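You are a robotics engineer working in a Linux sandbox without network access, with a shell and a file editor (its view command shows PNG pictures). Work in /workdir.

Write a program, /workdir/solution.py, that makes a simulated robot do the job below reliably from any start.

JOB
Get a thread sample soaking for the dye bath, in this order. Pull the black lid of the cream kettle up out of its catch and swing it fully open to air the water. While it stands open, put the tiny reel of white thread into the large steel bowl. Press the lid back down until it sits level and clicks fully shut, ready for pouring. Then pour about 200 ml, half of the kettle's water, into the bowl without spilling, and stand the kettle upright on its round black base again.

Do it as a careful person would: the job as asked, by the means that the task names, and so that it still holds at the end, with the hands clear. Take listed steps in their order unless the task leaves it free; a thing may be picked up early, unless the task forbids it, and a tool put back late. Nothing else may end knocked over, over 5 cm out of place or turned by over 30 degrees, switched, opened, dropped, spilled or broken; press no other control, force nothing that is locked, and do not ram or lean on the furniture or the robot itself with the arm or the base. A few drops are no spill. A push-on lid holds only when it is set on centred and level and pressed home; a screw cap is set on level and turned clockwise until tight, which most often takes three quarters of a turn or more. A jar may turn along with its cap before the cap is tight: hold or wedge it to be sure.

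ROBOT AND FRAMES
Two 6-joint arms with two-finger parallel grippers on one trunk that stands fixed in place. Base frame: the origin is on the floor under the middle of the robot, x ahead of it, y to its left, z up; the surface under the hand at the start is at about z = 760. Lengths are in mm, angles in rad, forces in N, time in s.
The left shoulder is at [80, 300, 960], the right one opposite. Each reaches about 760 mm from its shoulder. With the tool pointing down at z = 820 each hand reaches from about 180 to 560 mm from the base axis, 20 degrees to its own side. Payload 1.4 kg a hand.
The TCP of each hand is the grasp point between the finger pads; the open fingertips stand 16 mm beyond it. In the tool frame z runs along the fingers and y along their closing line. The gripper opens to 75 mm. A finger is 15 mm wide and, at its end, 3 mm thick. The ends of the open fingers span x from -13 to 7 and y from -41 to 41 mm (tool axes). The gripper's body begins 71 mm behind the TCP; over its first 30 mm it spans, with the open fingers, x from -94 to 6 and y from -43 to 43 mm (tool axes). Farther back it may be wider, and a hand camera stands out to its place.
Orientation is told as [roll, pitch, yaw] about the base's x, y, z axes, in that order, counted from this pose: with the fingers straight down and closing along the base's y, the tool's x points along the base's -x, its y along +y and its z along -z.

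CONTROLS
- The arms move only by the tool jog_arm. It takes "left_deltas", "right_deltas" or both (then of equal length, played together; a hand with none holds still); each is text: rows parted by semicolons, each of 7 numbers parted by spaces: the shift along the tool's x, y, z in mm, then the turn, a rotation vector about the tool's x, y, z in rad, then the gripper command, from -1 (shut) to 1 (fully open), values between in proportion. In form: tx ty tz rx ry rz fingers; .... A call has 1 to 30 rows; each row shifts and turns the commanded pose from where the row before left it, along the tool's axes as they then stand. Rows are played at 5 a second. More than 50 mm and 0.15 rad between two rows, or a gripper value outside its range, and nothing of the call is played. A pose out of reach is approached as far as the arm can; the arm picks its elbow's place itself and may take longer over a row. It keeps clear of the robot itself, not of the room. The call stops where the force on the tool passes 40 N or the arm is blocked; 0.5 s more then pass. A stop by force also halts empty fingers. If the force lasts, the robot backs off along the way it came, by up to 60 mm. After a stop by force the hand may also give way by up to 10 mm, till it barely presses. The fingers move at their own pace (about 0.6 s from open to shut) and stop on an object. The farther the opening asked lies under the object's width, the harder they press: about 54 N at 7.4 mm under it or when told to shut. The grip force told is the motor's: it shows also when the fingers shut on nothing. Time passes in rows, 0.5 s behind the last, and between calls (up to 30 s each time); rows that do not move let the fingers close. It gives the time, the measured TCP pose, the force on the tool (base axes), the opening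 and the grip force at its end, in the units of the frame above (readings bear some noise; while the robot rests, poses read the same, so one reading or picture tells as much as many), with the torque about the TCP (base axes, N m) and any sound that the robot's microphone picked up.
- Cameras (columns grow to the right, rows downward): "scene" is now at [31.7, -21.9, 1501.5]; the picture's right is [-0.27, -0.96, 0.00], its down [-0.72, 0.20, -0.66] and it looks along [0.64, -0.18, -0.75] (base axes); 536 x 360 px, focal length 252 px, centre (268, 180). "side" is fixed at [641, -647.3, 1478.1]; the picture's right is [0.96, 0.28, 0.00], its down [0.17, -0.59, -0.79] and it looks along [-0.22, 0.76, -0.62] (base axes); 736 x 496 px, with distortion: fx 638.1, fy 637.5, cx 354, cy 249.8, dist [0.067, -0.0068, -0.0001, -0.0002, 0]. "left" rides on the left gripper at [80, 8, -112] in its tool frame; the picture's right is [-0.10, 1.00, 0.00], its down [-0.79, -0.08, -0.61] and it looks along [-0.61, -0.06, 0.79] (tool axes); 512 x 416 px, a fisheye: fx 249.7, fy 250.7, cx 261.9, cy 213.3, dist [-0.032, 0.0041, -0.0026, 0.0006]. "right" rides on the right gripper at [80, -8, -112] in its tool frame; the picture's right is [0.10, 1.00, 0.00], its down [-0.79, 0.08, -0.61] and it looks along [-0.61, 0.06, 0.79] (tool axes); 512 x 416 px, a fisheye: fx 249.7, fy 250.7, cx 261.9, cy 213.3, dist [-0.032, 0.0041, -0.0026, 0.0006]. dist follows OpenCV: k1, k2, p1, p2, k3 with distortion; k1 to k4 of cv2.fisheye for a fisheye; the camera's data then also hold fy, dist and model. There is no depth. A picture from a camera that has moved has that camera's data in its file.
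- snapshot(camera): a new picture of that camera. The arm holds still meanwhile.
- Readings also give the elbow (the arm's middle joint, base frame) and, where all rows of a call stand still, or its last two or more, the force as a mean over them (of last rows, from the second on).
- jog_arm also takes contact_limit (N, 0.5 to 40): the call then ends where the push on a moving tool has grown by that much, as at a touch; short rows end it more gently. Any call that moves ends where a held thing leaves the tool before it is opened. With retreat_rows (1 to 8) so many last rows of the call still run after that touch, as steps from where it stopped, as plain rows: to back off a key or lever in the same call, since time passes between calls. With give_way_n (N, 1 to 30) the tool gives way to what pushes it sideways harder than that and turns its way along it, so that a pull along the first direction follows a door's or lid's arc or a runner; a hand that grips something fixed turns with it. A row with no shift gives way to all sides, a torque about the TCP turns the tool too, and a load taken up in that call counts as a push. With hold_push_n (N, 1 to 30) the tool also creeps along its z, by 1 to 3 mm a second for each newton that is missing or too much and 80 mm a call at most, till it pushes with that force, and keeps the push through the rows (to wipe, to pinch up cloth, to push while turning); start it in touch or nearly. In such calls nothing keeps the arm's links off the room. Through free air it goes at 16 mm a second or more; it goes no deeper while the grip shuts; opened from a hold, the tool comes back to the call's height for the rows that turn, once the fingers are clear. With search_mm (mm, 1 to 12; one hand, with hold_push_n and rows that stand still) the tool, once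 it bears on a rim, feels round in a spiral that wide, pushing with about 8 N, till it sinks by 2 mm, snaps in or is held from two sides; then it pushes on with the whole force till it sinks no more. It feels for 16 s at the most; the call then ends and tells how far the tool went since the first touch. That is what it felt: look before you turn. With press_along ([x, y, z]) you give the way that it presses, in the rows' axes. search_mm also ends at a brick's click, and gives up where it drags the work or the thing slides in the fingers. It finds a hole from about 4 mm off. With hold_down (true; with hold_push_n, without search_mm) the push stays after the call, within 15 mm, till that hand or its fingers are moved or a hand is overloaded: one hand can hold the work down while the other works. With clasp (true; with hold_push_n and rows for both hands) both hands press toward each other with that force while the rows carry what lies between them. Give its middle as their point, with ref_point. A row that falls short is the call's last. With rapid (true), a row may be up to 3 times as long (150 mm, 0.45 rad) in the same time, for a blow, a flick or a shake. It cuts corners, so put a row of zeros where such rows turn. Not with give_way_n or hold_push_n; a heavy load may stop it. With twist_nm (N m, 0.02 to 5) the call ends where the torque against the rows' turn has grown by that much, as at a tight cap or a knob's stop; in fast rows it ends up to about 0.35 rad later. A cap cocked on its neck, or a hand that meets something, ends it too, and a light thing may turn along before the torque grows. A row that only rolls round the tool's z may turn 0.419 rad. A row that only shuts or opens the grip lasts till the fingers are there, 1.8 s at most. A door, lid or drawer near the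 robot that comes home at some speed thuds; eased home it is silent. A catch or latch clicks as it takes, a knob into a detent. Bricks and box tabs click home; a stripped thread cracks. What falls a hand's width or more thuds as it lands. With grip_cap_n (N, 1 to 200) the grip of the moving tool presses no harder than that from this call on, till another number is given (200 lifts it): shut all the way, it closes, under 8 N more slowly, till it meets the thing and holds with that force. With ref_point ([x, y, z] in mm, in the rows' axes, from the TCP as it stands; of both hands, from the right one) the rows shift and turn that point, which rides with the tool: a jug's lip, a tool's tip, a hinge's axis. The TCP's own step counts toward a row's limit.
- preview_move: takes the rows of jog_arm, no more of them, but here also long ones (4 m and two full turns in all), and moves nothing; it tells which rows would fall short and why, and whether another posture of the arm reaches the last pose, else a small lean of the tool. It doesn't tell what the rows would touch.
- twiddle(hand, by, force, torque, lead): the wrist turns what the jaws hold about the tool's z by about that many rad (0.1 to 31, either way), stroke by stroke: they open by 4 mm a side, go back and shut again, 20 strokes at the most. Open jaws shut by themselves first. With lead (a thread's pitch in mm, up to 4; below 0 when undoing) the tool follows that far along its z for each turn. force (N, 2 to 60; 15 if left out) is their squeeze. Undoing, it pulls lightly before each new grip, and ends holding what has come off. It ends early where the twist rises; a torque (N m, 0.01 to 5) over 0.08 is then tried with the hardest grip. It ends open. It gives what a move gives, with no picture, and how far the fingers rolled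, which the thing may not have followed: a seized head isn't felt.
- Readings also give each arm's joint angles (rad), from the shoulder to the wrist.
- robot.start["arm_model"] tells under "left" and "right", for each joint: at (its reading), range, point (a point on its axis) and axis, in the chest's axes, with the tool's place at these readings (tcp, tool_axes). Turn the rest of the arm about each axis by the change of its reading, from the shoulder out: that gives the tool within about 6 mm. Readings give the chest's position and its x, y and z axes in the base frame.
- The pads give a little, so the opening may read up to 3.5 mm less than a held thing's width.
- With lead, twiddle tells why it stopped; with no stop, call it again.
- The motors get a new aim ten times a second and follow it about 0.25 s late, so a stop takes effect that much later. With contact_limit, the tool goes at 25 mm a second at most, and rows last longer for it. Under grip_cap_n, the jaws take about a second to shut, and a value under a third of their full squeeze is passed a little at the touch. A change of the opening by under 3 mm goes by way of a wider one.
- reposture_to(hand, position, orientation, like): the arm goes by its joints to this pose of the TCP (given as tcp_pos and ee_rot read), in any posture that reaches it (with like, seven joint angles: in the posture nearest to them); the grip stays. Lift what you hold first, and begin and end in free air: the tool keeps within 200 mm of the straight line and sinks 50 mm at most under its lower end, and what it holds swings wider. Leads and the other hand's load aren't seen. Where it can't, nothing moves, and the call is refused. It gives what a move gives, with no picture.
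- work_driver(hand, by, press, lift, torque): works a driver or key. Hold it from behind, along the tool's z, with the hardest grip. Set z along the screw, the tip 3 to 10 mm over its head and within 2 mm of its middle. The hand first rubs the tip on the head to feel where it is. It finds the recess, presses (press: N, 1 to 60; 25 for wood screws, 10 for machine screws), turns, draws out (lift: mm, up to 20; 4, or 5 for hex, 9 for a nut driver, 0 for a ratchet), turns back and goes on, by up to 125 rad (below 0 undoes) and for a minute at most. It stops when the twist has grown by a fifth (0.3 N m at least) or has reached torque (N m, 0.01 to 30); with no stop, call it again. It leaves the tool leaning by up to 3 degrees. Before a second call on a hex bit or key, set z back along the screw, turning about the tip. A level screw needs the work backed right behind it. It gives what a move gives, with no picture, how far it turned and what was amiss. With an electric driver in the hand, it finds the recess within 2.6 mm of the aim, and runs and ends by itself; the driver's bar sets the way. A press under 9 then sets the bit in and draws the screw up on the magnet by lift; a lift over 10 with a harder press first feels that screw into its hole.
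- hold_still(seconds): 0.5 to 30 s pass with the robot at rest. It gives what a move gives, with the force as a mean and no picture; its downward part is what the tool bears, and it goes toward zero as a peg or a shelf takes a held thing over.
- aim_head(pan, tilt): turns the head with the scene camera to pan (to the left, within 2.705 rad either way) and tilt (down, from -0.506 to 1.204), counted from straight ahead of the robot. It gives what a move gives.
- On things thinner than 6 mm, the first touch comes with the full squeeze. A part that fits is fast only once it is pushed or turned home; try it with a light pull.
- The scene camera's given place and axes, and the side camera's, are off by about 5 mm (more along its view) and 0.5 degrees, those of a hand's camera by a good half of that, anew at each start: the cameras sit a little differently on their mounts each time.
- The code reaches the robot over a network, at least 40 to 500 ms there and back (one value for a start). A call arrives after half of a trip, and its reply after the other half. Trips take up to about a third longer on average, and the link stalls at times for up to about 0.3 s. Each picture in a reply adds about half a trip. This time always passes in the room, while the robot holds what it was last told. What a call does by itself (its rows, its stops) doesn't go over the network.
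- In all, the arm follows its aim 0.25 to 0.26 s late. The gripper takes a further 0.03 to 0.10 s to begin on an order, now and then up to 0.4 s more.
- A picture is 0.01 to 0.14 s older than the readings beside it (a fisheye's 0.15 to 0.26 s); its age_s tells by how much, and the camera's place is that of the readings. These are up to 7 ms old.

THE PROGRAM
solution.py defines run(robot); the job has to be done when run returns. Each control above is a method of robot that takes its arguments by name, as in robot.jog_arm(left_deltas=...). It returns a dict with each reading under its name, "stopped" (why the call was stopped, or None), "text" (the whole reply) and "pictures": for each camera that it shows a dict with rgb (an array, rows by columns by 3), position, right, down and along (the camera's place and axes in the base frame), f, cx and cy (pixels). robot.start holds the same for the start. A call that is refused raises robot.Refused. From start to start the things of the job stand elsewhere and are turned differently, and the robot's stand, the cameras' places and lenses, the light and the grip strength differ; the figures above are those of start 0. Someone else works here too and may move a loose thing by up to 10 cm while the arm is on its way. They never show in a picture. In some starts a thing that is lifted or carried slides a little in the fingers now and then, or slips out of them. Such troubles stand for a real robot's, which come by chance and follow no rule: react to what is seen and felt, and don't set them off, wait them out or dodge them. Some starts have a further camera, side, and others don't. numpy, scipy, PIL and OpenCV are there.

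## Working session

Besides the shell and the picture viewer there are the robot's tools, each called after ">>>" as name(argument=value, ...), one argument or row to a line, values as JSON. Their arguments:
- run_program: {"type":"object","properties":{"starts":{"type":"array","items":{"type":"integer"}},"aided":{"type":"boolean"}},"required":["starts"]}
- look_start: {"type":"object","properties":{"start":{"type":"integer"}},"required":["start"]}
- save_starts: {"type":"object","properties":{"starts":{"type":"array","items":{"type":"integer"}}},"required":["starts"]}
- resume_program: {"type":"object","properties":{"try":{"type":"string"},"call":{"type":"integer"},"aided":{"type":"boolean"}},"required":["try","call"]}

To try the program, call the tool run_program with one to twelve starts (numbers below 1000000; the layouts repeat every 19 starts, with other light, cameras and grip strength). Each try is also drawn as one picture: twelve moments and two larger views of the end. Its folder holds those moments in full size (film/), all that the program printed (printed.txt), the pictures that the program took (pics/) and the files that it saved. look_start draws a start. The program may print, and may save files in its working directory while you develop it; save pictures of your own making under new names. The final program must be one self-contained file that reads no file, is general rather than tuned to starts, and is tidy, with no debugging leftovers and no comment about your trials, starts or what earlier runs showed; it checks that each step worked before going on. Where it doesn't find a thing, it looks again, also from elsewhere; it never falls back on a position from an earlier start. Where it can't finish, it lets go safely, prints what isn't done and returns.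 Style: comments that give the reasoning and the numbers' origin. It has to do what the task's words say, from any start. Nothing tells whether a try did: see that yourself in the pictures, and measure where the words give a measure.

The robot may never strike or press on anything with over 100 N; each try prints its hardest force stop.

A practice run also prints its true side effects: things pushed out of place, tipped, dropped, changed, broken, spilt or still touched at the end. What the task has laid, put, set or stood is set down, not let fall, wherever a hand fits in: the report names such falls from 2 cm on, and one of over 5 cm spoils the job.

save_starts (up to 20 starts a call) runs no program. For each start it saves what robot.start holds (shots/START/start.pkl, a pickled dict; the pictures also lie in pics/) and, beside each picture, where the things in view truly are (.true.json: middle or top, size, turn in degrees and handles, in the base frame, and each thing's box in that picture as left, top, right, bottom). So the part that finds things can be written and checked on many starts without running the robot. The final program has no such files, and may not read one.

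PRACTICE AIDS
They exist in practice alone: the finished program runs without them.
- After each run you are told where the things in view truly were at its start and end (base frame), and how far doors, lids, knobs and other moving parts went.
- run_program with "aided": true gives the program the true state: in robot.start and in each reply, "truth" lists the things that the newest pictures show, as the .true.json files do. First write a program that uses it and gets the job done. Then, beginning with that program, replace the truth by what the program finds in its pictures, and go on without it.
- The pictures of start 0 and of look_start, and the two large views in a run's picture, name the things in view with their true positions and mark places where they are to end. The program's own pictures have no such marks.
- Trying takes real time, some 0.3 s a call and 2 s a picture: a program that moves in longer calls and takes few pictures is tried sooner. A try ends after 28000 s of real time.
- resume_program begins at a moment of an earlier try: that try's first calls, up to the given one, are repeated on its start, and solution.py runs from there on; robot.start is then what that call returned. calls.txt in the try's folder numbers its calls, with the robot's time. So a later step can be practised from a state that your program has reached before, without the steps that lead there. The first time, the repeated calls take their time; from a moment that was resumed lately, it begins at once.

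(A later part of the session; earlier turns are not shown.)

```bash
cd /workdir/dev; sed -n 1,330p p4.py
```

```text
# ------------------------------------------------------------------ where a hand can go

CAMERA = [[(x, y, z) for x, z in ((71, -119), (102, -123), (89, -105), (85, -136)) for y in (-4, 21)],
          [(x, y, z) for x in (-10, 80) for y in (0, 12) for z in (-116, -128)]]        # the left one and its stalk
HAND = np.vstack([fill(np.array(solid, float)) for solid in hand_solids(56) + CAMERA])


def clearance(tool, bowl, kettle):
    """The gap (below 0: the overlap) between the left hand, outside the bowl, and the bowl, the kettle,
    its own shoulder or the table."""
    points = tool(HAND)
    r, z = np.hypot(*(points - bowl.p)[:, :2].T), points[:, 2] - TABLE
    wall = np.interp(z, WALL[:, 1], WALL[:, 0]) + np.where(z > RIM_Z - 15, 8, 3)
    beyond = np.array([r - wall, z - RIM_Z])
    to_bowl = np.hypot(*np.maximum(beyond, 0)) + np.minimum(beyond.max(0), 0)
    x, y, _ = kettle.inv()(points).T
    to_kettle = np.hypot(x, y) - np.interp(x, (0, 60), (120, 90))       # the switch stands out, behind
    to_shoulder = np.hypot(*(points - (60, 300, 0))[:, :2].T) - 50
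    return min(to_bowl.min(), to_kettle.min(), to_shoulder.min(), z[HAND[:, 2] < -30].min())


def heading(arm, point):
    """The way in which an arm stretches out to a point."""
    way = point - (60, 300 if arm.side == 'left' else -300, 0)
    return np.arctan2(way[1], way[0])


def overhead(start, end):
    """The way from one pose to another, high enough to pass over the bowl's rim."""
    return [pose.shifted(UP * max(0, 970 - pose.p[2])) for pose in (start, end)] + [end]


def at_knob(kettle, lid, back):
    """The knob is gripped from the robot's side, about along the hinge, so that the wrist need only roll;
    the slight slant keeps its bend in range once it has rolled. The fingers' middle lies 2.5 mm off the TCP."""
    return kettle @ lid_pose(lid) @ Pose(KNOB, pointing(deg(25 + back / 20), deg(-97))) @ Pose((2.5, 0, -back))


def pouring(tilt, home, spot, yaw):
    """The kettle on its way from over `home` to where its lip is over `spot`. It is there at 50
    degrees, well before water runs, and so high that its flank passes 25 mm over the bowl's rim."""
    part = min(tilt / deg(50), 1)
    height = np.interp(tilt, deg([0, 20, 30, 45, 60, 75, 90]), [146, 140, 128, 94, 60, 36, 25])
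    lip = np.r_[(home(LIP) + part * (spot - home(LIP)))[:2], TABLE + RIM_Z + height]
    R = turn(UP * (home.yaw() + part * yaw)) @ turn((0, tilt, 0))
    return Pose(lip - R @ LIP, R)


def tilt_of(kettle):
    return np.arctan2(-kettle.R[2, 0], kettle.R[2, 2])


def low_edge(R):
    """The lowest point of the foot of a kettle that leans like this, in the kettle's frame."""
    return -kettle_radius(20) * unit(R[2] * (1, 1, 0))


def on_edge(R):
    """A leaning kettle, with the low edge of its foot where that would be if it stood upright."""
    return Pose((Pose(R=R).upright().R - R) @ low_edge(R), R)


# ------------------------------------------------------------------ the job

FULL, HALF = 12.6, 10.6                     # the kettle's weight with 400 and 200 ml, from the arm's sag
BALANCE = np.array([-16.0, 0.0, 65.0])      # the middle of that weight, likewise
GRASP = Pose(HANDLE, pointing(deg(15), deg(-90)))       # any flatter, and the camera would meet the table

# Tilted, 400 ml come to the lip at about 76 degrees. At 82.5 half is gone (it stands 18 mm high in the
# bowl), and each further degree gives 24 ml. The watching camera reads such tilts 0.6 degrees too high.
FIRST_DROP, HALF_POURED = deg(76), deg(83.1)


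class Job:
    def __init__(self, robot):
        self.robot = robot
        readings = dict(robot.start)
        self.left, self.right = Arm(robot, 'left', readings), Arm(robot, 'right', readings)
        self.kettle = self.bowl = None              # where they stand
        self.lid = 0.0                              # how far it is open
        self.sides = deg([35, 0, -35])              # from where to look for the reel, in turn
        self.reel_hold = self.reel_taken = None     # the held reel in the tool frame; where the hand took it
        self.post = self.level = None               # the watching hand's pose; the correction of its camera
        self.home = None                            # the kettle's pose on its base
        self.hold = self.free_lead = None           # the kettle in the tool frame; the arm's lead without it
        self.tilted = None                          # the kettle's pose for each tilt
        self.steepest = 0.0
        self.aloft = self.slipped = self.poured = False

    def hop(self, arm, tool, opening=None):
        arm.fly(*overhead(arm.goal, tool), opening=opening)

    def park(self, arm):
        """Out to the side, where the arm hides nothing from the head."""
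        aside = Pose((340, 450 if arm.side == 'left' else -450, 1030), pointing(deg(80), 0))
        if np.linalg.norm(arm.goal.p - aside.p) > 1:
            self.hop(arm, aside)

    def views(self):
        """Pictures of the table: from the head, turned three ways, and then from the left hand."""
        for pan, tilt in ((0.05, 0.9), (-0.3, 0.75), (0.35, 0.75)):
            self.robot.aim_head(pan=pan, tilt=tilt)
            yield View(self.robot.snapshot(camera='scene')['pictures']['scene'])
        self.left.fly(Pose((320, 150, 1080), pointing(deg(65), deg(-20))))
        view = self.left.look()
        self.park(self.left)
        yield view

    def survey(self):
        """Find the kettle and the bowl afresh, since they may have been moved; gives the picture."""
        for view in self.views():
            (kettle, one), (bowl, other) = locate_kettle(view), best(candidates(view, bowl_shape, TABLE))
            note('survey', one, other, kettle, bowl)
            if min(one, other) > SURE_ANYWHERE:
                if kettle.lean() > deg(15):
                    raise Failed('the kettle does not stand upright')
                self.kettle = standing(*kettle(MIDDLE)[:2], SEAT, kettle.yaw())
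                self.bowl = standing(*bowl(UP * RIM_Z)[:2], TABLE)
                return view
        raise Failed('the kettle or the bowl is not to be seen')

    def look_from(self, arm, tool, shape, thing, first=False, width=9, enough=SURE):
        """Look at a thing from near by. The hand lies up to 2 cm and 6 degrees from its readings, so
        the thing is placed anew in the readings' own terms, each time from nearer."""
        arm.fly(tool)
        arm.settle(4, 2)
        view = arm.look()
        shift, swing = (11, deg(4)) if first else (5, deg(2))
        thing, score = fit(view, shape, thing, doubt(thing, view.pivot, shift, swing, 5, 0.1), width)
        if score < enough:
            raise Failed('the thing is not where it was')
        return thing, view

    # ---- the lid

    def see_lid(self, kettle):
        """Measure how far the lid stands open, from half way along its swing, where both of its ends
        are in view; gives the kettle as it is seen from there."""
        self.right.opening = 50
        kettle, view = self.look_from(self.right, at_knob(kettle, LID_OPEN / 2, 140), kettle_body, kettle, True)
        self.lid, score = locate_lid(view, kettle)
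        note('lid', np.degrees(self.lid), score)
        if score < 0.35:
            raise Failed('the lid is not to be seen')
        return kettle

    def take_knob(self, kettle):
        arm = self.right
        for back in (120, 55, 20):
            tool = at_knob(kettle, self.lid, back)
            kettle, _ = self.look_from(arm, tool, kettle_shape(self.lid), kettle, back > 100)
        arm.move(at_knob(kettle, self.lid, 4), step=12)      # any deeper, and the fingertips would meet the lid
        arm.settle()
        arm.grip(17, 26)                            # the knob is 22 mm wide
        return kettle

    def swing_lid(self, kettle, end):
        hold = (kettle @ lid_pose(self.lid)).inv() @ self.right.goal
        self.right.move(*[kettle @ lid_pose(angle) @ hold for angle in np.linspace(self.lid, end, 25)[1:]])
        self.lid = np.clip(end, 0, LID_OPEN)

    def leave_knob(self, kettle):
        self.right.move(opening=50)
        self.right.move(self.right.goal.back(100), step=15)
        self.see_lid(kettle)

    def open_lid(self):
        self.survey()
        kettle = self.see_lid(self.kettle)
        if self.lid < LID_OPEN - deg(6):
            kettle = self.take_knob(kettle)
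            self.swing_lid(kettle, LID_OPEN + deg(4))       # the wrist trails by some 3 degrees
            self.leave_knob(kettle)
        if self.lid < LID_OPEN - deg(6):
            raise Failed('the lid is not fully open')

    def shut_lid(self):
        self.survey()
        arm, kettle = self.right, self.take_knob(self.see_lid(self.kettle))
        if self.lid < deg(15):                      # a lid that is down already is lifted, to hear it catch
            self.swing_lid(kettle, deg(25))
        arm.heard = ''
        self.swing_lid(kettle, deg(-1))
        for _ in range(12):                         # the arm is soft: each step presses about 1 N harder
            arm.move(arm.goal.shifted(-5 * UP))
            if 'click' in arm.heard:
                break
        note('click', 'click' in arm.heard, _)
        arm.move(arm.pose())
        self.leave_knob(kettle)
        if 'click' not in arm.heard or self.lid > deg(4):
            raise Failed('the lid has not clicked shut')

    # ---- the reel

    def find_reel(self):
        """A white spot is the reel if it is still there, and has the reel's shape, when the left camera
        looks from near by: glare and things on the floor shift with the eye. Seen steeply the glare is
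        as white as the reel, so the camera looks at a slant, and each time from another side."""
        arm = self.left
        for view in self.views():
            for place in white_spots(view, self.bowl, self.kettle, (340, 200), 310):
                self.sides = np.roll(self.sides, -1)
                posts = [(Pose(place, pointing(deg(55), way)).back(back), way) for back in (170, 230, 290)
                         for way in heading(arm, place) + np.r_[self.sides, deg([-65, 65])]]
                posts = [(post, way) for post, way in posts
                         if post.p[0] < 430 and clearance(post, self.bowl, self.kettle) > 20 and arm.reaches(post)]
                for post, way in posts[:1]:
                    self.hop(arm, post, 75)
                    near = arm.look()
                    spots = white_spots(near, self.bowl, self.kettle, place, 55)
                    reel, score = best(locate_reel(near, spot) for spot in spots)
                    note('reel?', place, score, reel)
                    if score > SURE_ANYWHERE:
                        return reel, way
            self.park(arm)
        raise Failed('the reel is not to be seen')

    def reel_grasp(self, reel, ahead):
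        """A way down to the reel, near the way `ahead`, that keeps the hand off the bowl and the kettle.
        Close by the bowl only a flat hand fits under the rim. A lying reel is gripped across or along its
        hole, and so high that the fingertips clear the table."""
        arm, axis = self.left, reel.R[:, 2]
        upright = abs(axis[2]) > 0.7
        first = 0 if upright else np.arctan2(axis[1], axis[0]) - ahead
        swings = (first + deg(np.arange(0, 360, 15 if upright else 90)) + np.pi) % (2 * np.pi) - np.pi
        choices = []
        for pitch in (80, 65, 50, 42, 35):
            for swing in swings:
                tool = Pose(reel.p + UP * (10 if upright else 5), pointing(deg(pitch), ahead + swing))
                gap = min(clearance(tool.back(back), self.bowl, self.kettle) for back in (0, 40, 80, 130))
                awkward = abs(pitch - 65) / 10 + 3 * abs(swing) + 8 * abs(tool.R[:, 1] @ axis)
                choices.append((min(gap, 25) - awkward, tool))      # 25 mm cover the error of the readings
        for _, tool in sorted(choices, key=lambda choice: -choice[0]):
            way = overhead(arm.goal, tool.back(140)) + [tool.back(55), tool]
            if arm.reaches(tool) and arm.reaches(tool.back(140)) and not arm.meets_body(*way):
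                return tool
        raise Failed('the reel is out of reach')

    def take_reel(self, reel, ahead):
        arm, tool = self.left, self.reel_grasp(reel, ahead)
        offset = tool.p - reel.p
        self.hop(arm, tool.back(140), 50 + 22 * abs(tool.R[:, 1] @ reel.R[:, 2]))
        for back in (140, 55):
            before, post = reel, Pose(reel.p + offset, tool.R).back(back)
            reel, _ = self.look_from(arm, post, reel_shape, reel, width=5)
        if np.linalg.norm(reel.p - before.p) > 18:      # a nearer look corrects the last one by 10 mm at most
            raise Failed('the reel is being moved')
        arm.move(Pose(reel.p + offset, tool.R), step=12)
        arm.settle()
        arm.grip(20, 46)                            # 25 mm over the thread, 43 mm long
        self.reel_hold, self.reel_taken = arm.goal.inv() @ reel, arm.goal
        room = min(clearance(arm.goal.shifted(UP * mm), self.bowl, self.kettle) for mm in (30, 60, 90, 120))
        arm.move(arm.goal.shifted(UP * 80) if room > 25 else arm.goal.back(80), step=10)    # the bowl's rim overhangs

    def into_bowl(self, bowl):
        """The tool's pose that sets the held reel on the bowl's floor, and the way up from there. The
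        gripper only fits that deep when it is rolled so that its body and its camera lie across the
        arm, and the reel goes a little beyond and beside the floor's middle. At the very end of the arm's
        reach the hand comes in flat, and the rim stops it a finger's width short of the floor."""
        arm, hold = self.left, self.reel_hold
        ahead = bowl @ standing(0, 0, 0, heading(arm, bowl.p) - bowl.yaw())
        tips = [(x, y, 16) for x in (-13, 7) for y in (-16, 16)]
        lowest = np.vstack([hold(arc(REEL_R, -REEL_HALF)), hold(arc(REEL_R, REEL_HALF)), tips]) - hold.p
        over = ahead.R @ (-40, 0, 130)
        for pitch in range(72, 43, -2):
            R = pointing(deg(pitch), 0) @ turn(UP * deg(100))
            beyond, above = np.interp(pitch, (50, 60, 72), (50, 40, 28)), np.interp(pitch, (46, 56), (14, 1))
            spot = np.r_[beyond, 27, FLOOR_Z + above - (lowest @ R[2]).min()]
            down = ahead @ Pose(spot - R @ hold.p, R)
            if all(arm.reaches(down.shifted(over * part), 0.45 if pitch > 56 else 0.2) for part in (0, 1.4)):
                note('place pitch', pitch)
                return down, over
        raise Failed('the bowl is out of reach')

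    def over_bowl(self, opening):
        """Bring the left hand over the bowl; gives the bowl as it is seen from there, and the picture."""
        down, over = self.into_bowl(self.bowl)
        self.hop(self.left, down.shifted(over * 1.4), opening)
        return self.look_from(self.left, self.left.goal, bowl_shape, self.bowl, True, enough=0.5)

    def lower_reel(self):
        arm, bowl = self.left, self.over_bowl(0)[0]
        down, over = self.into_bowl(bowl)
        down, over = self.into_bowl(self.look_from(arm, down.shifted(over), bowl_shape, bowl, enough=0.4)[0])
        arm.move(down.shifted(over * 0.1), step=15)
        arm.settle(2, 2)
        arm.move(down, step=6)
        note('down', arm)
        if not arm.holds() or np.linalg.norm(arm.error()[:3]) > 15:
            raise Failed('the reel has not come down on the floor of the bowl')
        arm.move(opening=arm.read('opening') + 18)
        arm.move(down.shifted(over), step=15)

    def put_reel(self):
        self.survey()
        if not self.left.holds():
            if self.reel_hold and floor_taken(*self.over_bowl(50)):      # it has left the fingers: where to?
                return
            self.park(self.left)
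            self.take_reel(*self.find_reel())
        self.lower_reel()
        if not floor_taken(*self.over_bowl(50)):
            raise Failed('the reel is not to be seen in the bowl')

    # ---- the pour

    def post_watcher(self):
        """Stand the left hand's camera where it sees the kettle from the side all the way. Its pictures
        are levelled once, while the kettle is still on its base: by the known heights of kettle and bowl."""
        if self.level is None:
            place = np.r_[self.bowl.p[:2] + (-240, 10), 1025]
            way = 0.55 * self.kettle.p + 0.45 * self.bowl.p - place
            self.post = Pose(place, pointing(deg(19), np.arctan2(way[1], way[0]) + deg(5)))
        self.left.opening = 75
        kettle, view = self.look_from(self.left, self.post, kettle_shape(0), self.kettle, True)
        bowl = (self.level.inv() if self.level else kettle @ self.kettle.inv()) @ self.bowl
        bowl, score = fit(view, bowl_shape, bowl, doubt(bowl, kettle(MIDDLE), 3, deg(1.5), 6), 9)
        if score < SURE:
            raise Failed('the bowl is not where it was')
        if self.level is None:
            rim, span = bowl(UP * RIM_Z), bowl(UP * RIM_Z) - kettle(MIDDLE)
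            up = unit(kettle.R[:, 2] + bowl.R[:, 2])
            up = unit(up + span * (TABLE + RIM_Z - SEAT - MIDDLE[2] - up @ span) / (span @ span))
            level = Pose(self.bowl(UP * RIM_Z), turn(np.cross(up, UP))) @ Pose(-rim)
            if max((level @ thing).lean() for thing in (kettle, bowl)) > deg(2):
                raise Failed('the kettle and the bowl do not stand level')
            self.level, self.home = level, (level @ kettle).upright(MIDDLE)
```

```bash
cd /workdir/dev; sed -n 331,600p p4.py; cat p5.py; cat go.py dv.py; cat t56.py t55.py mkset.py
```

```text
        self.kettle, self.bowl = self.level @ kettle, standing(*(self.level @ bowl)(UP * RIM_Z)[:2], TABLE)
        note('levelled', score, self.kettle, (self.level @ bowl))

    def watch(self, sure=True):
        """Where the held kettle truly is, and with that how it now hangs in the hand. It creeps by up to
        12 mm and 4 degrees between two looks; more is a slip, which is looked at again once it is over.
        On the way back (not `sure`) neither that nor a bad picture must stop it."""
        arm = self.right
        for _ in range(3):
            if not arm.holds():
                raise Failed('the kettle has slipped out of the fingers')
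            view, guess = self.left.look(self.level), arm.pose() @ self.hold
            kettle, score = locate_held(view, guess, arm.pose())
            note('watch', score, kettle, np.degrees(tilt_of(kettle)), arm)
            if score < SURE:
                kettle = guess
            self.hold = arm.pose().inv() @ kettle
            self.steepest = max(self.steepest, tilt_of(kettle))
            jump = np.linalg.norm(kettle(MIDDLE) - guess(MIDDLE)) > 20 or angle_between(kettle, guess) > deg(8)
            self.slipped |= jump or angle_between(kettle @ GRASP, arm.pose()) > deg(15)
            note('hold', self.hold.inv().p, np.degrees(angle_between(kettle @ GRASP, arm.pose())), self.slipped)
            if score > SURE and not jump:
                break
            arm.wait(1)
            arm.goal = arm.pose()                   # a load that has shifted teaches nothing about the lead
        if sure and (self.slipped or score < SURE):
            raise Failed('the kettle has slid in the fingers' if self.slipped else 'the kettle is not to be seen')
        return kettle, view

    def hanging(self, aside=deg(50)):
        """How a kettle that has slipped is to come down. It may hang like a pendulum, which no turn of the
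        wrist will right. So the hand keeps its level, and turns only to bring the spout within `aside` of
        its way. The lean is towards the bowl, so the kettle is drawn back till its flank clears the rim."""
        if not self.slipped:
            return Pose()
        twist = Pose(R=GRASP.R @ self.hold.R)
        leaning = on_edge(turn(UP * np.clip(-twist.yaw() - aside, 0, deg(55))) @ twist.R)
        for away in range(0, 91, 10):               # its low edge must still meet the base
            pose = leaning.shifted((-away, 0, 0))
            x, y, z = (self.home @ pose).inv()(self.bowl(arc(RIM, RIM_Z))).T
            if np.maximum(np.hypot(x, y) - kettle_radius(z), z - LIP[2]).min() > 15:
                break
        return pose

    def carry(self, kettle, sure=True):
        arm, self.aloft = self.right, True
        arm.weight = np.interp(self.steepest, (FIRST_DROP, HALF_POURED), (FULL, HALF))
        arm.balance = self.hold(BALANCE)
        arm.learn(0.7)
        try:
            arm.travel(kettle @ self.hanging() @ self.hold.inv())
        except (FellShort, self.robot.Refused):
            if sure:                                # on the way back the next pose may still be reached
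                raise
            note('skipped')
            arm.goal = arm.pose()
        return self.watch(sure)

    def follow(self, view, shape, thing):
        """A thing on the table in the watcher's picture: about where it was, or else moved, or None."""
        for slide, enough in ((4, 0.5), (50, 0.6)):
            found, score = fit(view, shape, thing, doubt(thing, view.pivot, 1, 0.003, slide), 7)
            if score > enough:
                return Pose(np.r_[found.p[:2], thing.p[2]], thing.R)
        note('not followed', score)
        return None

    def take_kettle(self):
        """Grip the upright of the handle from the side, one finger inside it: so the pads bear the
        kettle's leverage flat on, and the pour is a roll of the wrist."""
        arm, kettle = self.right, self.kettle
        arm.opening = 55
        for back in (120, 45):
            kettle, _ = self.look_from(arm, kettle @ GRASP.back(back), kettle_shape(0), kettle, back > 100)
        arm.move(kettle @ GRASP.back(-10), step=10)
        arm.settle()
        arm.grip(17, 26)                            # the handle is 22 mm thick
        self.hold, self.free_lead, self.slipped = arm.goal.inv() @ self.kettle, arm.lead.copy(), False
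        arm.move()
        self.watch()

    def lift_kettle(self):
        start = (self.right.pose() @ self.hold).upright(MIDDLE)
        for height in (0, 30, 60):
            kettle, _ = self.carry(start.shifted(UP * height))
        if kettle.p[2] < start.p[2] + 30:
            raise Failed('the kettle has not come off its base')

    def plan_pour(self, bowl):
        """The way to tilt: the lip 60 mm inside the rim, drawn round towards the robot as far as needed.
        For a bowl at the very end of the arm's reach 45 mm must do, with a straighter elbow."""
        arm = self.right
        choices = itertools.product(((60, 0.45), (45, 0.25)), deg([15, 35, 55, 70]), deg([0, 10, -10, 20]))
        for (inside, bend), around, yaw in choices:
            spot = standing(*bowl.p, self.home.yaw() + yaw - around)((inside - RIM, 0, 0))
            way = (pouring(deg(tilt), self.home, spot, yaw) @ self.hold.inv() for tilt in (85, 68, 50))
            if all(arm.reaches(tool, bend) and arm.reaches(arm.braced(tool), bend) for tool in way):
                note('plan', bend, np.degrees(around), np.degrees(yaw))
                return lambda tilt: pouring(tilt, self.home, spot, yaw)
        raise Failed('the bowl is out of reach of the kettle')

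    def pour(self):
        """How much runs out depends on the tilt alone, so the tilt is crept up to, by the camera."""
        self.tilted = self.plan_pour(self.bowl)
        creep = np.arange(FIRST_DROP - deg(1.5), HALF_POURED, deg(1.5))     # small steps make a thin stream
        for tilt in np.r_[deg([12, 25, 38, 50, 60, 68, 72]), creep, [HALF_POURED] * 8]:
            kettle, view = self.carry(self.tilted(tilt))
            bowl = self.follow(view, bowl_shape, self.bowl)
            if bowl is None:
                raise Failed('the bowl is gone')
            if np.linalg.norm(bowl.p - self.bowl.p) > 10:
                note('MOVED', self.bowl, bowl)
                self.bowl, self.tilted = bowl, self.plan_pour(bowl)
                self.carry(self.tilted(tilt))
            if self.steepest > HALF_POURED - deg(0.3):
                self.right.wait(8)                  # till the stream has thinned out to drops
                self.poured = True
                self.watch(False)
                return
        raise Failed('the kettle does not tilt far enough')

    def seated(self, kettle):
        """In the dish of its base the kettle has 5 mm of play; on the dish's rim it leans by 4 degrees."""
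        off = kettle.minus(self.home)
        note('off', off[:3], np.degrees(off[3:]))
        return np.linalg.norm(off[:2]) < 7 and abs(off[2]) < 3.5 and np.linalg.norm(off[3:5]) < deg(2.2)

    def roll_upright(self):
        """Right a slipped kettle about its low edge, which bears half of it, and towards the end slide it
        into the dish. Gives the hand's pose that turns it far enough to get at the handle again."""
        arm, leaning = self.right, self.hanging()
        upright = leaning.upright().R
        lean, away = leaning.minus(Pose(R=upright))[3:], leaning.p - on_edge(leaning.R).p
        note('roll', np.degrees(lean), away, np.degrees(leaning.yaw()))
        arm.weight, arm.balance = arm.weight / 2, np.zeros(3)
        for leans, stays in ((0.75, 1), (0.5, 1), (0.25, 0.7), (0.1, 0.3), (0, 0)):
            kettle = self.home @ on_edge(turn(leans * lean) @ upright).shifted(stays * away)
            arm.travel(Pose((kettle @ self.hold.inv()).p, arm.goal.R))
            DEV(self)
        self.hold = arm.goal.inv() @ kettle
        return self.home @ self.hanging(deg(25)) @ self.hold.inv()

    def lower_kettle(self):
        """Into the middle of the base, which shows from under the lifted kettle; then hand the weight over."""
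        arm = self.right
        self.carry(self.home.shifted(UP * 60), False)
        if not self.slipped:                        # else each further move lets it sag more
            _, view = self.carry(self.home.shifted(UP * 90), False)
            base = self.follow(view, base_shape, self.home.shifted(UP * (TABLE - SEAT)))
            self.home = base.shifted(UP * (SEAT - TABLE)) if base else self.home
        for height in (50, 30, 18, 18, 9, 1, -3):
            kettle, _ = self.carry(self.home.shifted(UP * height), False)
            if kettle(low_edge(kettle.R))[2] < SEAT + 1:
                break
        arm.lead = self.free_lead.copy()
        rest = self.roll_upright() if self.slipped else arm.pose()
        arm.weight = 0.0
        arm.travel(rest)

    def stand_kettle(self):
        """Right the kettle the way it came, and set it down until it sits. If it has slipped it need only
        stand: it is then let go and taken anew."""
        for tilt in deg([76, 66, 54, 40, 25, 12]):
            if self.tilted and tilt < tilt_of(self.right.pose() @ GRASP.inv()) - deg(2):
                self.carry(self.tilted(tilt), False)
        for _ in range(3):
            self.lower_kettle()
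            kettle, _ = self.watch(False)
            self.aloft = kettle.lean() > deg(12) or kettle.p[2] > SEAT + 18
            if self.seated(kettle) or self.slipped and not self.aloft:
                break
        if self.aloft:
            raise Failed('the kettle does not come to stand')

    def pour_water(self):
        self.survey()
        self.post_watcher()
        if not (self.poured and self.seated(self.kettle)):
            self.take_kettle()
            self.lift_kettle()
            if not self.poured:
                self.pour()
            self.stand_kettle()
            self.withdraw(self.right)
            view = self.left.look(self.level)
            kettle, score = fit(view, kettle_shape(0), self.home, doubt(self.home, self.home.p, 4, deg(2), 4, 0.1), 9)
            if score < SURE or not self.seated(kettle):
                raise Failed('the kettle does not sit on its base')

    # ---- all of it

    def withdraw(self, arm):
        """Let go, unless it is the reel, draw back along the fingers and park."""
        if arm.opening == 0 and not (arm is self.left and arm.holds()):
            arm.move(arm.pose(), opening=50)
        if arm.goal.p[2] < 1020 or arm.goal.p[0] > 420:
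            arm.move(arm.goal.back(next((mm for mm in (110, 60) if arm.reaches(arm.goal.back(mm))), 0)), step=15)
        self.park(arm)

    def clear_hands(self):
        """After a step, done or not: the kettle down and both hands out of the way."""
        if self.aloft and self.right.holds():
            self.stand_kettle()
        self.aloft, self.right.weight = False, 0.0
        self.withdraw(self.right)
        self.withdraw(self.left)

    def give_back_reel(self):
        """A reel that cannot be put into the bowl is set down where it was taken."""
        if self.left.holds():
            self.hop(self.left, self.reel_taken.back(80), 0)
            self.left.move(self.reel_taken, step=10)
            self.left.move(opening=self.left.read('opening') + 18)

    def works(self, name, step):
        try:
            step()
        except (Failed, self.robot.Refused) as trouble:
            print(f'{name}: {trouble}')
            note('TROUBLE', name, trouble)
            return False
        return True

    def attempt(self, name, step):
        """A step is begun afresh, with a new look at everything, until it has worked."""
        for _ in range(6):
            done = self.works(name, step)
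            if not any(self.works('clear the hands', self.clear_hands) for _ in range(3)):
                return False
            if done:
                return True
        return False

    def begin(self):
        """The hands start low over the table, in front of the things: back and up first."""
        for arm in (self.right, self.left):
            arm.fly(arm.goal.shifted((-40, 0, 130)))
            self.park(arm)

    def run(self):
        self.works('raise the hands', self.begin)
        steps = [('open the lid', self.open_lid), ('put the reel into the bowl', self.put_reel),
                 ('shut the lid', self.shut_lid), ('pour and stand the kettle back', self.pour_water)]
        while steps and self.attempt(*steps[0]):
            steps.pop(0)
        if steps:
            self.attempt('set the reel down', self.give_back_reel)
        print('not done: ' + ', '.join(name for name, _ in steps) if steps else 'done')


def run(robot):
    Job(robot).run()

def run(robot):
    SPY[0] = robot = Spy(robot)
    try:
        job = Job(robot)
        job.run()
        if job.poured and WATER:
            job.over_bowl(75); job.park(job.left)
    finally:
        dump()
WATER = False

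# ---- development hooks
import pickle, time
np.set_printoptions(precision=1, suppress=True, linewidth=200)
LOG = []
NOTES = []
def say(*a): NOTES.append(' '.join(str(x) for x in a))
class Spy:
    def __init__(s, robot):
        s.r = robot; s.start = robot.start; s.Refused = robot.Refused; s.n = 0; s.truth = {}; s.last = robot.start; s.take(robot.start); s.verbose = True
    def take(s, r):
        for t in r.get('truth', []): s.truth[t['name']] = t
    def __getattr__(s, name):
        f = getattr(s.r, name)
        def call(**kw):
            r = f(**kw); s.n += 1; s.take(r)
            if name == 'snapshot':
                LOG.append(dict(n=s.n, camera=kw['camera'], cam=r['pictures'][kw['camera']], read={k: v for k, v in s.last.items() if k not in ('pictures', 'truth')}, truth=r.get('truth'), fits=[]))
            elif name != 'preview_move':
                s.last = r
                extra = [l for l in r['text'].split('\n') if not l.startswith(('left_', 'right_', 'chest', 'head', 'time', 'right joints', 'left joints')) and l.strip()]
                if r['stopped'] or any('ound' in l or 'hear' in l or 'reach' in l for l in extra): say('   !!', s.n, r['time_s'], r['stopped'], extra)
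            return r
        return call
def st(a, tag=''):
    e = a.error(); l = a.command.minus(a.pose())
    say(f'{tag:10s} #{a.robot.n} t={a.readings["time_s"]:.1f}', a.pose().p, 'err', e[:3], np.degrees(e[3:]), 'lag', l[:3], np.degrees(l[3:]), 'F', a.read('wrist_force'), 'T', np.round(a.read('wrist_torque'), 2).tolist(), 'op', a.read('opening'), a.read('grasp_force'))
def tr(robot, *names):
    say('      ', *[(n, {k: v for k, v in robot.truth[n].items() if k in ('centre', 'tilt', 'yaw', 'now')}) for n in names])
def dump():
    pickle.dump(LOG, open('log.pkl', 'wb')); open('notes.txt', 'w').write('\n'.join(NOTES) + '\n')
SPY = [None]
def fmt(x):
    if isinstance(x, Pose): return f'<{x.p} {np.degrees(Rotation.from_matrix(x.R).as_euler("xyz"))}>'
    if isinstance(x, Arm):
        e = x.error(); l = x.command.minus(x.pose())
        return f'[{x.side} {x.pose().p} err {e[:3]} {np.degrees(e[3:])} lag {l[:3]} {np.degrees(l[3:])} F {x.read("wrist_force")} op {x.read("opening")}]'
    if isinstance(x, (float, np.floating)): return f'{x:.2f}'
    return str(x)
def note(*a):
    r = SPY[0]
    say(f'#{r.n} t={r.last["time_s"]:.0f}', *[fmt(x) for x in a])
    if a[0] == 'watch' and 'kettle' in r.truth:
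        k = true_kettle(r.truth); d = a[2].minus(k)
        NOTES[-1] = f'#{r.n} t={r.last["time_s"]:.0f} watch {a[1]:.2f} true {k.p} tilt {np.degrees(tilt_of(k)):.2f} lean {np.degrees(np.arcsin(k.R[2, 1])):.1f} | fit-true {d[:3]} {np.degrees(d[3:])} | err {a[4].error()[:3]} {np.degrees(a[4].error()[3:])} op {a[4].read("opening")} lead {a[4].lead[:3]} {np.degrees(a[4].lead[3:])}'
def kettle_points(T):
    return np.array([T['kettle']['handles'][0], T['kettle lid']['centre'], T['kettle lid']['handles'][0], T['kettle lid']['pivot'], T['kettle switch']['centre'], T['kettle switch']['handles'][0], T['kettle switch']['pivot']], float)
KP = standing(560, -140, 776, np.pi / 2).inv()(np.array([[560, -265, 889], [561, -143, 975], [560, -127, 998], [560, -202, 975], [463, -195, 798], [459, -198, 802], [497, -176, 798.]]))
def true_kettle(T):
    P = kettle_points(T); R = Rotation.align_vectors(P - P.mean(0), KP - KP.mean(0))[0].as_matrix()
    return Pose(P.mean(0) - R @ KP.mean(0), R)
_fit = fit
def fit(view, shape, guess, spread, width):
    pose, score = _fit(view, shape, guess, spread, width)
    name = shape.__qualname__.split('.')[0]
    if len(LOG) and LOG[-1]['camera'] == 'scene' and score < 0.6: return pose, score
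    if LOG:
        LOG[-1]['fits'].append(dict(name=name, guess=(guess.p, guess.R), pose=(pose.p, pose.R), score=score, spread=spread, width=width, view=(view.pose.p, view.pose.R),
            angle=shape.__closure__[0].cell_contents if shape.__closure__ else None))
        d = pose.minus(guess)
        if QUIET[0] is False: say(f'      fit #{SPY[0].n}', name, round(score, 2), d[:3], np.degrees(d[3:]))
    return pose, score
QUIET = [False]

def joints(a):
    q = a.read('joint angles'); here = a.chain(q)[0]
    qc = a.posture(here.moved(a.command.minus(a.pose())))[0]
    tool, J = a.chain(q); lift = 10 * UP
    tau = J.T @ np.r_[lift, np.cross(tool.R @ a.balance, lift)] / 1000
    return 'dq', np.degrees(qc - q)[JOINTS], 'dq10', np.degrees(tau / STIFFNESS), 'q', np.round(q[JOINTS], 2).tolist()

def DEV(job):
    job.left.look(); T = SPY[0].truth
    if 'kettle' in T: note('   rolled', true_kettle(T), T['dye bowl']['centre'], job.right)
exec(open('/workdir/dev/t55.py').read().split("if __name__=='__main__':\n  ims")[0])
L={e['n']:e for e in load('054')}
V=[pngview(f'/workdir/runs/053_start450413/pics/{n}_left.png',25) for n in (156,163,171,181)]
for opt in ((0,0,0),(0,.7,0),(0,1.1,0),(0,1.5,0),(0,1.1,3),(1,1.1,3),(1,1.5,3)):
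    OPT.update(zip(('coarse','bloom','hide'),opt)); line=f'{opt} bowl'
    for v in V:
        g=standing(638,132,760); P,s=fit(v,bowl_shape,g,doubt(g,v.pivot,11,deg(4),5,.1),9); line+=f' {s:.2f}{P(UP*124).round().astype(int)}{np.degrees(P.lean()):.0f}'
    line+=' reel'
    for n in (33,42,51,104):
        e=L[n]; v=logview(e); f=max(e['fits'],key=lambda f:f['score']); G=Pose(*f['guess'])
        q,s=fit(v,reel_shape,G,np.c_[doubt(G,v.pivot,9,deg(1.5),6,.25),np.r_[20*unit(G.p-v.pose.p),0,0,0]],5); line+=f' {s:.2f} d{np.linalg.norm(q.p-v.pose.p):.0f}'
    print(line)
exec(open('/workdir/dev/show.py').read().split("if __name__")[0])
from PIL import Image
MOUNT={'left':Pose((80,8,-112),np.array([[-0.10,1,0],[-.79,-.08,-.61],[-.61,-.06,.79]]).T),'right':Pose((80,-8,-112),np.array([[0.10,1,0],[-.79,.08,-.61],[-.61,.06,.79]]).T)}
for m in MOUNT.values(): m.R=Rotation.from_matrix(m.R).as_matrix()
def pngview(f,opening):
    c=json.load(open(f[:-4]+'.json')); c['rgb']=np.array(Image.open(f).convert('RGB')); side=f[:-4].split('_')[-1]
    if side=='scene': return View(c)
    cam=Pose(c['position'],np.array([c[k] for k in('right','down','along')]).T)
    return View(c,cam@MOUNT[side].inv(),opening)
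def hitsim(v,shape,P,sc=1.4):
    im=cv2.resize(v.rgb.astype(np.uint8),None,fx=sc,fy=sc,interpolation=cv2.INTER_CUBIC)
    edges=placed(shape(P.inv()(v.pose.p)),P); uv,nr,off,st,seen=find_edges(v,edges,2)
    for p,h,s in zip(uv,np.minimum(2*st,1)*np.exp(-.4*off**2),seen): cv2.circle(im,tuple((((p+.5)*sc-.5)).astype(int).tolist()),3,(int(255*(1-h)),int(200*h),0) if s else (0,0,255),-1)
    return im[::-1,::-1]
if __name__=='__main__':
  ims=[]
  for n in (156,163,171):
    v=pngview(f'/workdir/runs/053_start450413/pics/{n}_left.png',25); g=standing(638,132,760)
    P,s=fit(v,bowl_shape,g,doubt(g,v.pivot,11,deg(4),5,.1),9); print(n,s,P.p,np.degrees(P.lean()))
    ims.append(hitsim(v,bowl_shape,P))
  Image.fromarray(np.hstack(ims)).save('/tmp/a.png')
# a compact set of logged looks: (run, n, view data, fit data)
import pickle,glob,numpy as np
out=[]
for d in sorted(glob.glob('/workdir/runs/04[0-8]_*')+glob.glob('/workdir/runs/054_*')):
    try: L=pickle.load(open(d+'/log.pkl','rb'))
    except Exception: continue
    k=0
    for e in L:
        if not e['fits']: continue
        if d.split('/')[-1].startswith('054') and e['n']>110: continue
        if e['camera']=='left' and e['fits'][0]['name']=='kettle_shape':
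            k+=1
            if k>2 and k%5: continue
        e['run']=d.split('/')[-1]; e['truth']=[t for t in e['truth'] or [] if t['name'] in('thread spool','dye bowl','kettle')]
        out.append(e)
pickle.dump(out,open('set.pkl','wb'))
import collections; print(len(out),len({e['run'] for e in out}),collections.Counter((e['camera'],e['fits'][0]['name'],len(e['fits'])) for e in out))
```

```bash
cd /workdir/dev; cat t51.py; cat show.py; cat /workdir/runs/053_start450413/printed.txt; ls /workdir/runs/053_start450413/pics | tr '\n' ' '; python3 t56.py
```

```text
import glob,sys,cv2,numpy as np
from PIL import Image
run=sys.argv[1]; lo,hi=int(sys.argv[2]),int(sys.argv[3]); g=float(sys.argv[4]) if len(sys.argv)>4 else .8
fs=[f for f in sorted(glob.glob(f'/workdir/runs/{run}/pics/*.png')) if lo<=int(f.split('/')[-1][:3])<=hi]
ims=[]
for f in fs:
    im=np.array(Image.open(f).convert('RGB'))
    im=cv2.resize(im[60:300,110:398],(300,250)) if 'scene' in f else cv2.resize(np.ascontiguousarray(im[::-1,::-1][100:416,60:440]),(300,250))
    im=(255*(im/255.)**g).astype(np.uint8); cv2.putText(im,f.split('/')[-1][:3],(4,16),0,.55,(255,255,0),2); ims.append(im)
while len(ims)%6: ims.append(0*ims[0])
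Image.fromarray(np.vstack([np.hstack(ims[i:i+6]) for i in range(0,len(ims),6)])).save('/tmp/a.png')
#!/usr/bin/env python3
# show.py run n[:gamma] ... [--full] [--H=400]: the pictures of these calls with their fits
import sys
exec(open('/workdir/dev/p1.py').read()+open('/workdir/dev/p2.py').read())
from dbg2 import *
def logview(e):
    if e['camera'] in('left','right'): v=View(e['cam'],hand_pose(e['read'],e['camera']),e['read'][e['camera']+'_opening'])
    else: v=View(e['cam'])
    return v
def shape_of(f):
    s=globals()[f['name']]
    return s(f['angle']) if f['angle'] is not None else s
def load(run):
    return pickle.load(open(sorted(glob.glob(f'/workdir/runs/{run}*/log.pkl'))[0],'rb'))
if __name__=='__main__':
    args=[a for a in sys.argv[1:] if not a.startswith('--')]; full='--full' in sys.argv; raw='--raw' in sys.argv
    H=int(([a[4:] for a in sys.argv if a.startswith('--H=')] or [400])[0]); ims=[]
    for a in args:
        if not a.isdigit() or a.startswith('0'): L={e['n']:e for e in load(a)}; continue
        e=L[int(a)]; v=logview(e)
        if full or not e['fits']:
            sc=H/v.rgb.shape[0]; im=cv2.resize((255*(v.rgb/255)**.75).astype(np.uint8),None,fx=sc,fy=sc,interpolation=cv2.INTER_CUBIC)
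            for f in ([] if raw else e['fits']):
                v.pose=Pose(*f['view']); P=Pose(*f['pose']); o=shape_of(f)(P.inv()(v.pose.p))
                for p in v.project(P(o[:,:3])): cv2.circle(im,tuple((((p+.5)*sc-.5)*16).astype(int).tolist()),16,(255,0,0),-1,cv2.LINE_AA,4)
            if e['camera']!='scene': im=np.ascontiguousarray(im[::-1,::-1])
            cv2.putText(im,a,(4,16),0,.55,(255,255,0),2); ims.append(im)
        else:
            for f in e['fits']:
                v.pose=Pose(*f['view']); im=overlay(v,Pose(*f['pose']),shape_of(f),H,pad=20)
                if e['camera']!='scene': im=np.ascontiguousarray(im[::-1,::-1])
                cv2.putText(im,f"{a} {f['score']:.2f}",(4,16),0,.55,(255,255,0),2); ims.append(im)
    sheet(ims)
put the reel into the bowl: the reel is not to be seen
put the reel into the bowl: the thing is not where it was
put the reel into the bowl: the thing is not where it was
put the reel into the bowl: the thing is not where it was
put the reel into the bowl: the thing is not where it was
put the reel into the bowl: the thing is not where it was
not done: put the reel into the bowl, shut the lid, pour and stand the kettle back
000_left.json 000_left.png 000_right.json 000_right.png 000_scene.json 000_scene.png 000_side.json 000_side.png 007_scene.json 007_scene.png 010_right.json 010_right.png 012_right.json 012_right.png 016_right.json 016_right.png 019_right.json 019_right.png 030_right.json 030_right.png 035_scene.json 035_scene.png 038_scene.json 038_scene.png 040_left.json 040_left.png 043_left.json 043_left.png 046_left.json 046_left.png 050_scene.json 050_scene.png 052_left.json 052_left.png 055_left.json 055_left.png 058_left.json 058_left.png 062_scene.json 062_scene.png 064_left.json 064_left.png 067_left.json 067_left.png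 070_left.json 070_left.png 074_left.json 074_left.png 078_left.json 078_left.png 080_left.json 080_left.png 083_left.json 083_left.png 086_scene.json 086_scene.png 089_scene.json 089_scene.png 091_left.json 091_left.png 094_left.json 094_left.png 096_left.json 096_left.png 100_scene.json 100_scene.png 102_left.json 102_left.png 104_left.json 104_left.png 107_left.json 107_left.png 110_scene.json 110_scene.png 112_left.json 112_left.png 114_left.json 114_left.png 117_left.json 117_left.png 120_left.json 120_left.png 124_left.json 124_left.png 126_left.json 126_left.png 132_left.json 132_left.png 134_left.json 134_left.png 138_scene.json 138_scene.png 140_scene.json 140_scene.png 142_left.json 142_left.png 146_left.json 146_left.png 149_left.json 149_left.png 156_left.json 156_left.png 160_scene.json 160_scene.png 163_left.json 163_left.png 168_scene.json 168_scene.png 171_left.json 171_left.png 176_scene.json 176_scene.png 181_left.json 181_left.png (0, 0, 0) bowl 0.45[663 118 933]10 0.45[658 117 923]8 0.21[659 111 907]10 0.52[652 119 911]5 reel 0.63 d309 0.65 d307 0.68 d301 0.65 d295
(0, 0.7, 0) bowl 0.44[663 118 932]10 0.47[659 117 925]8 0.20[659 111 906]9 0.52[651 119 910]6 reel 0.68 d314 0.70 d311 0.76 d305 0.78 d298
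(0, 1.1, 0) bowl 0.45[663 118 932]10 0.46[659 117 925]8 0.21[659 110 905]9 0.52[651 119 909]6 reel 0.76 d318 0.80 d314 0.86 d308 0.84 d300
(0, 1.5, 0) bowl 0.46[662 118 932]11 0.46[658 117 925]8 0.21[658 110 904]9 0.51[650 119 909]6 reel 0.81 d319 0.82 d316 0.90 d310 0.86 d304
(0, 1.1, 3) bowl 0.61[663 118 932]10 0.67[659 117 925]8 0.25[659 110 904]9 0.62[651 119 909]6 reel 0.76 d318 0.80 d314 0.86 d308 0.84 d301
(1, 1.1, 3) bowl 0.21[660 114 896]3 0.67[659 117 925]8 0.27[659 111 911]10 0.63[651 119 909]6 reel 0.76 d318 0.80 d314 0.86 d308 0.84 d301
(1, 1.5, 3) bowl 0.19[659 113 894]4 0.67[658 117 925]8 0.25[660 111 906]9 0.63[651 119 909]6 reel 0.81 d319 0.83 d316 0.90 d310 0.86 d304
```

```bash
cd /workdir/dev; python3 t51.py /workdir/runs/053_start450413 28 110; for s in 659255 957723 980341; do echo $s; cat /workdir/runs/053_start$s/printed.txt; done
```

```text
659255
put the reel into the bowl: the thing is not where it was
done
957723
put the reel into the bowl: the thing is not where it was
done
980341
put the reel into the bowl: the reel is being moved
doneTraceback (most recent call last):
  File "/workdir/dev/t51.py", line 11, in <module>
    Image.fromarray(np.vstack([np.hstack(ims[i:i+6]) for i in range(0,len(ims),6)])).save('/tmp/a.png')
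                    ~~~~~~~~~^^^^^^^^^^^^^^^^^^^^^^^^^^^^^^^^^^^^^^^^^^^^^^^^^^^^^^
    return _nx.concatenate(arrs, 0, dtype=dtype, casting=casting)
           ~~~~~~~~~~~~~~~^^^^^^^^^^^^^^^^^^^^^^^^^^^^^^^^^^^^^^^
ValueError: need at least one array to concatenate
```

```bash
cd /workdir/dev; python3 t51.py 053_start450413 35 134 1.0; cp /tmp/a.png /tmp/a1.png; python3 t55.py; cp /tmp/a.png /tmp/a2.png
```

```text
156 0.4494846840993701 [682.4 109.6 810.7] 9.820447492002545
163 0.4472885300795968 [673.9 109.5 800.6] 8.034649141779715
171 0.21198931694651568 [663.3  89.4 785.1] 10.165544155743413
```

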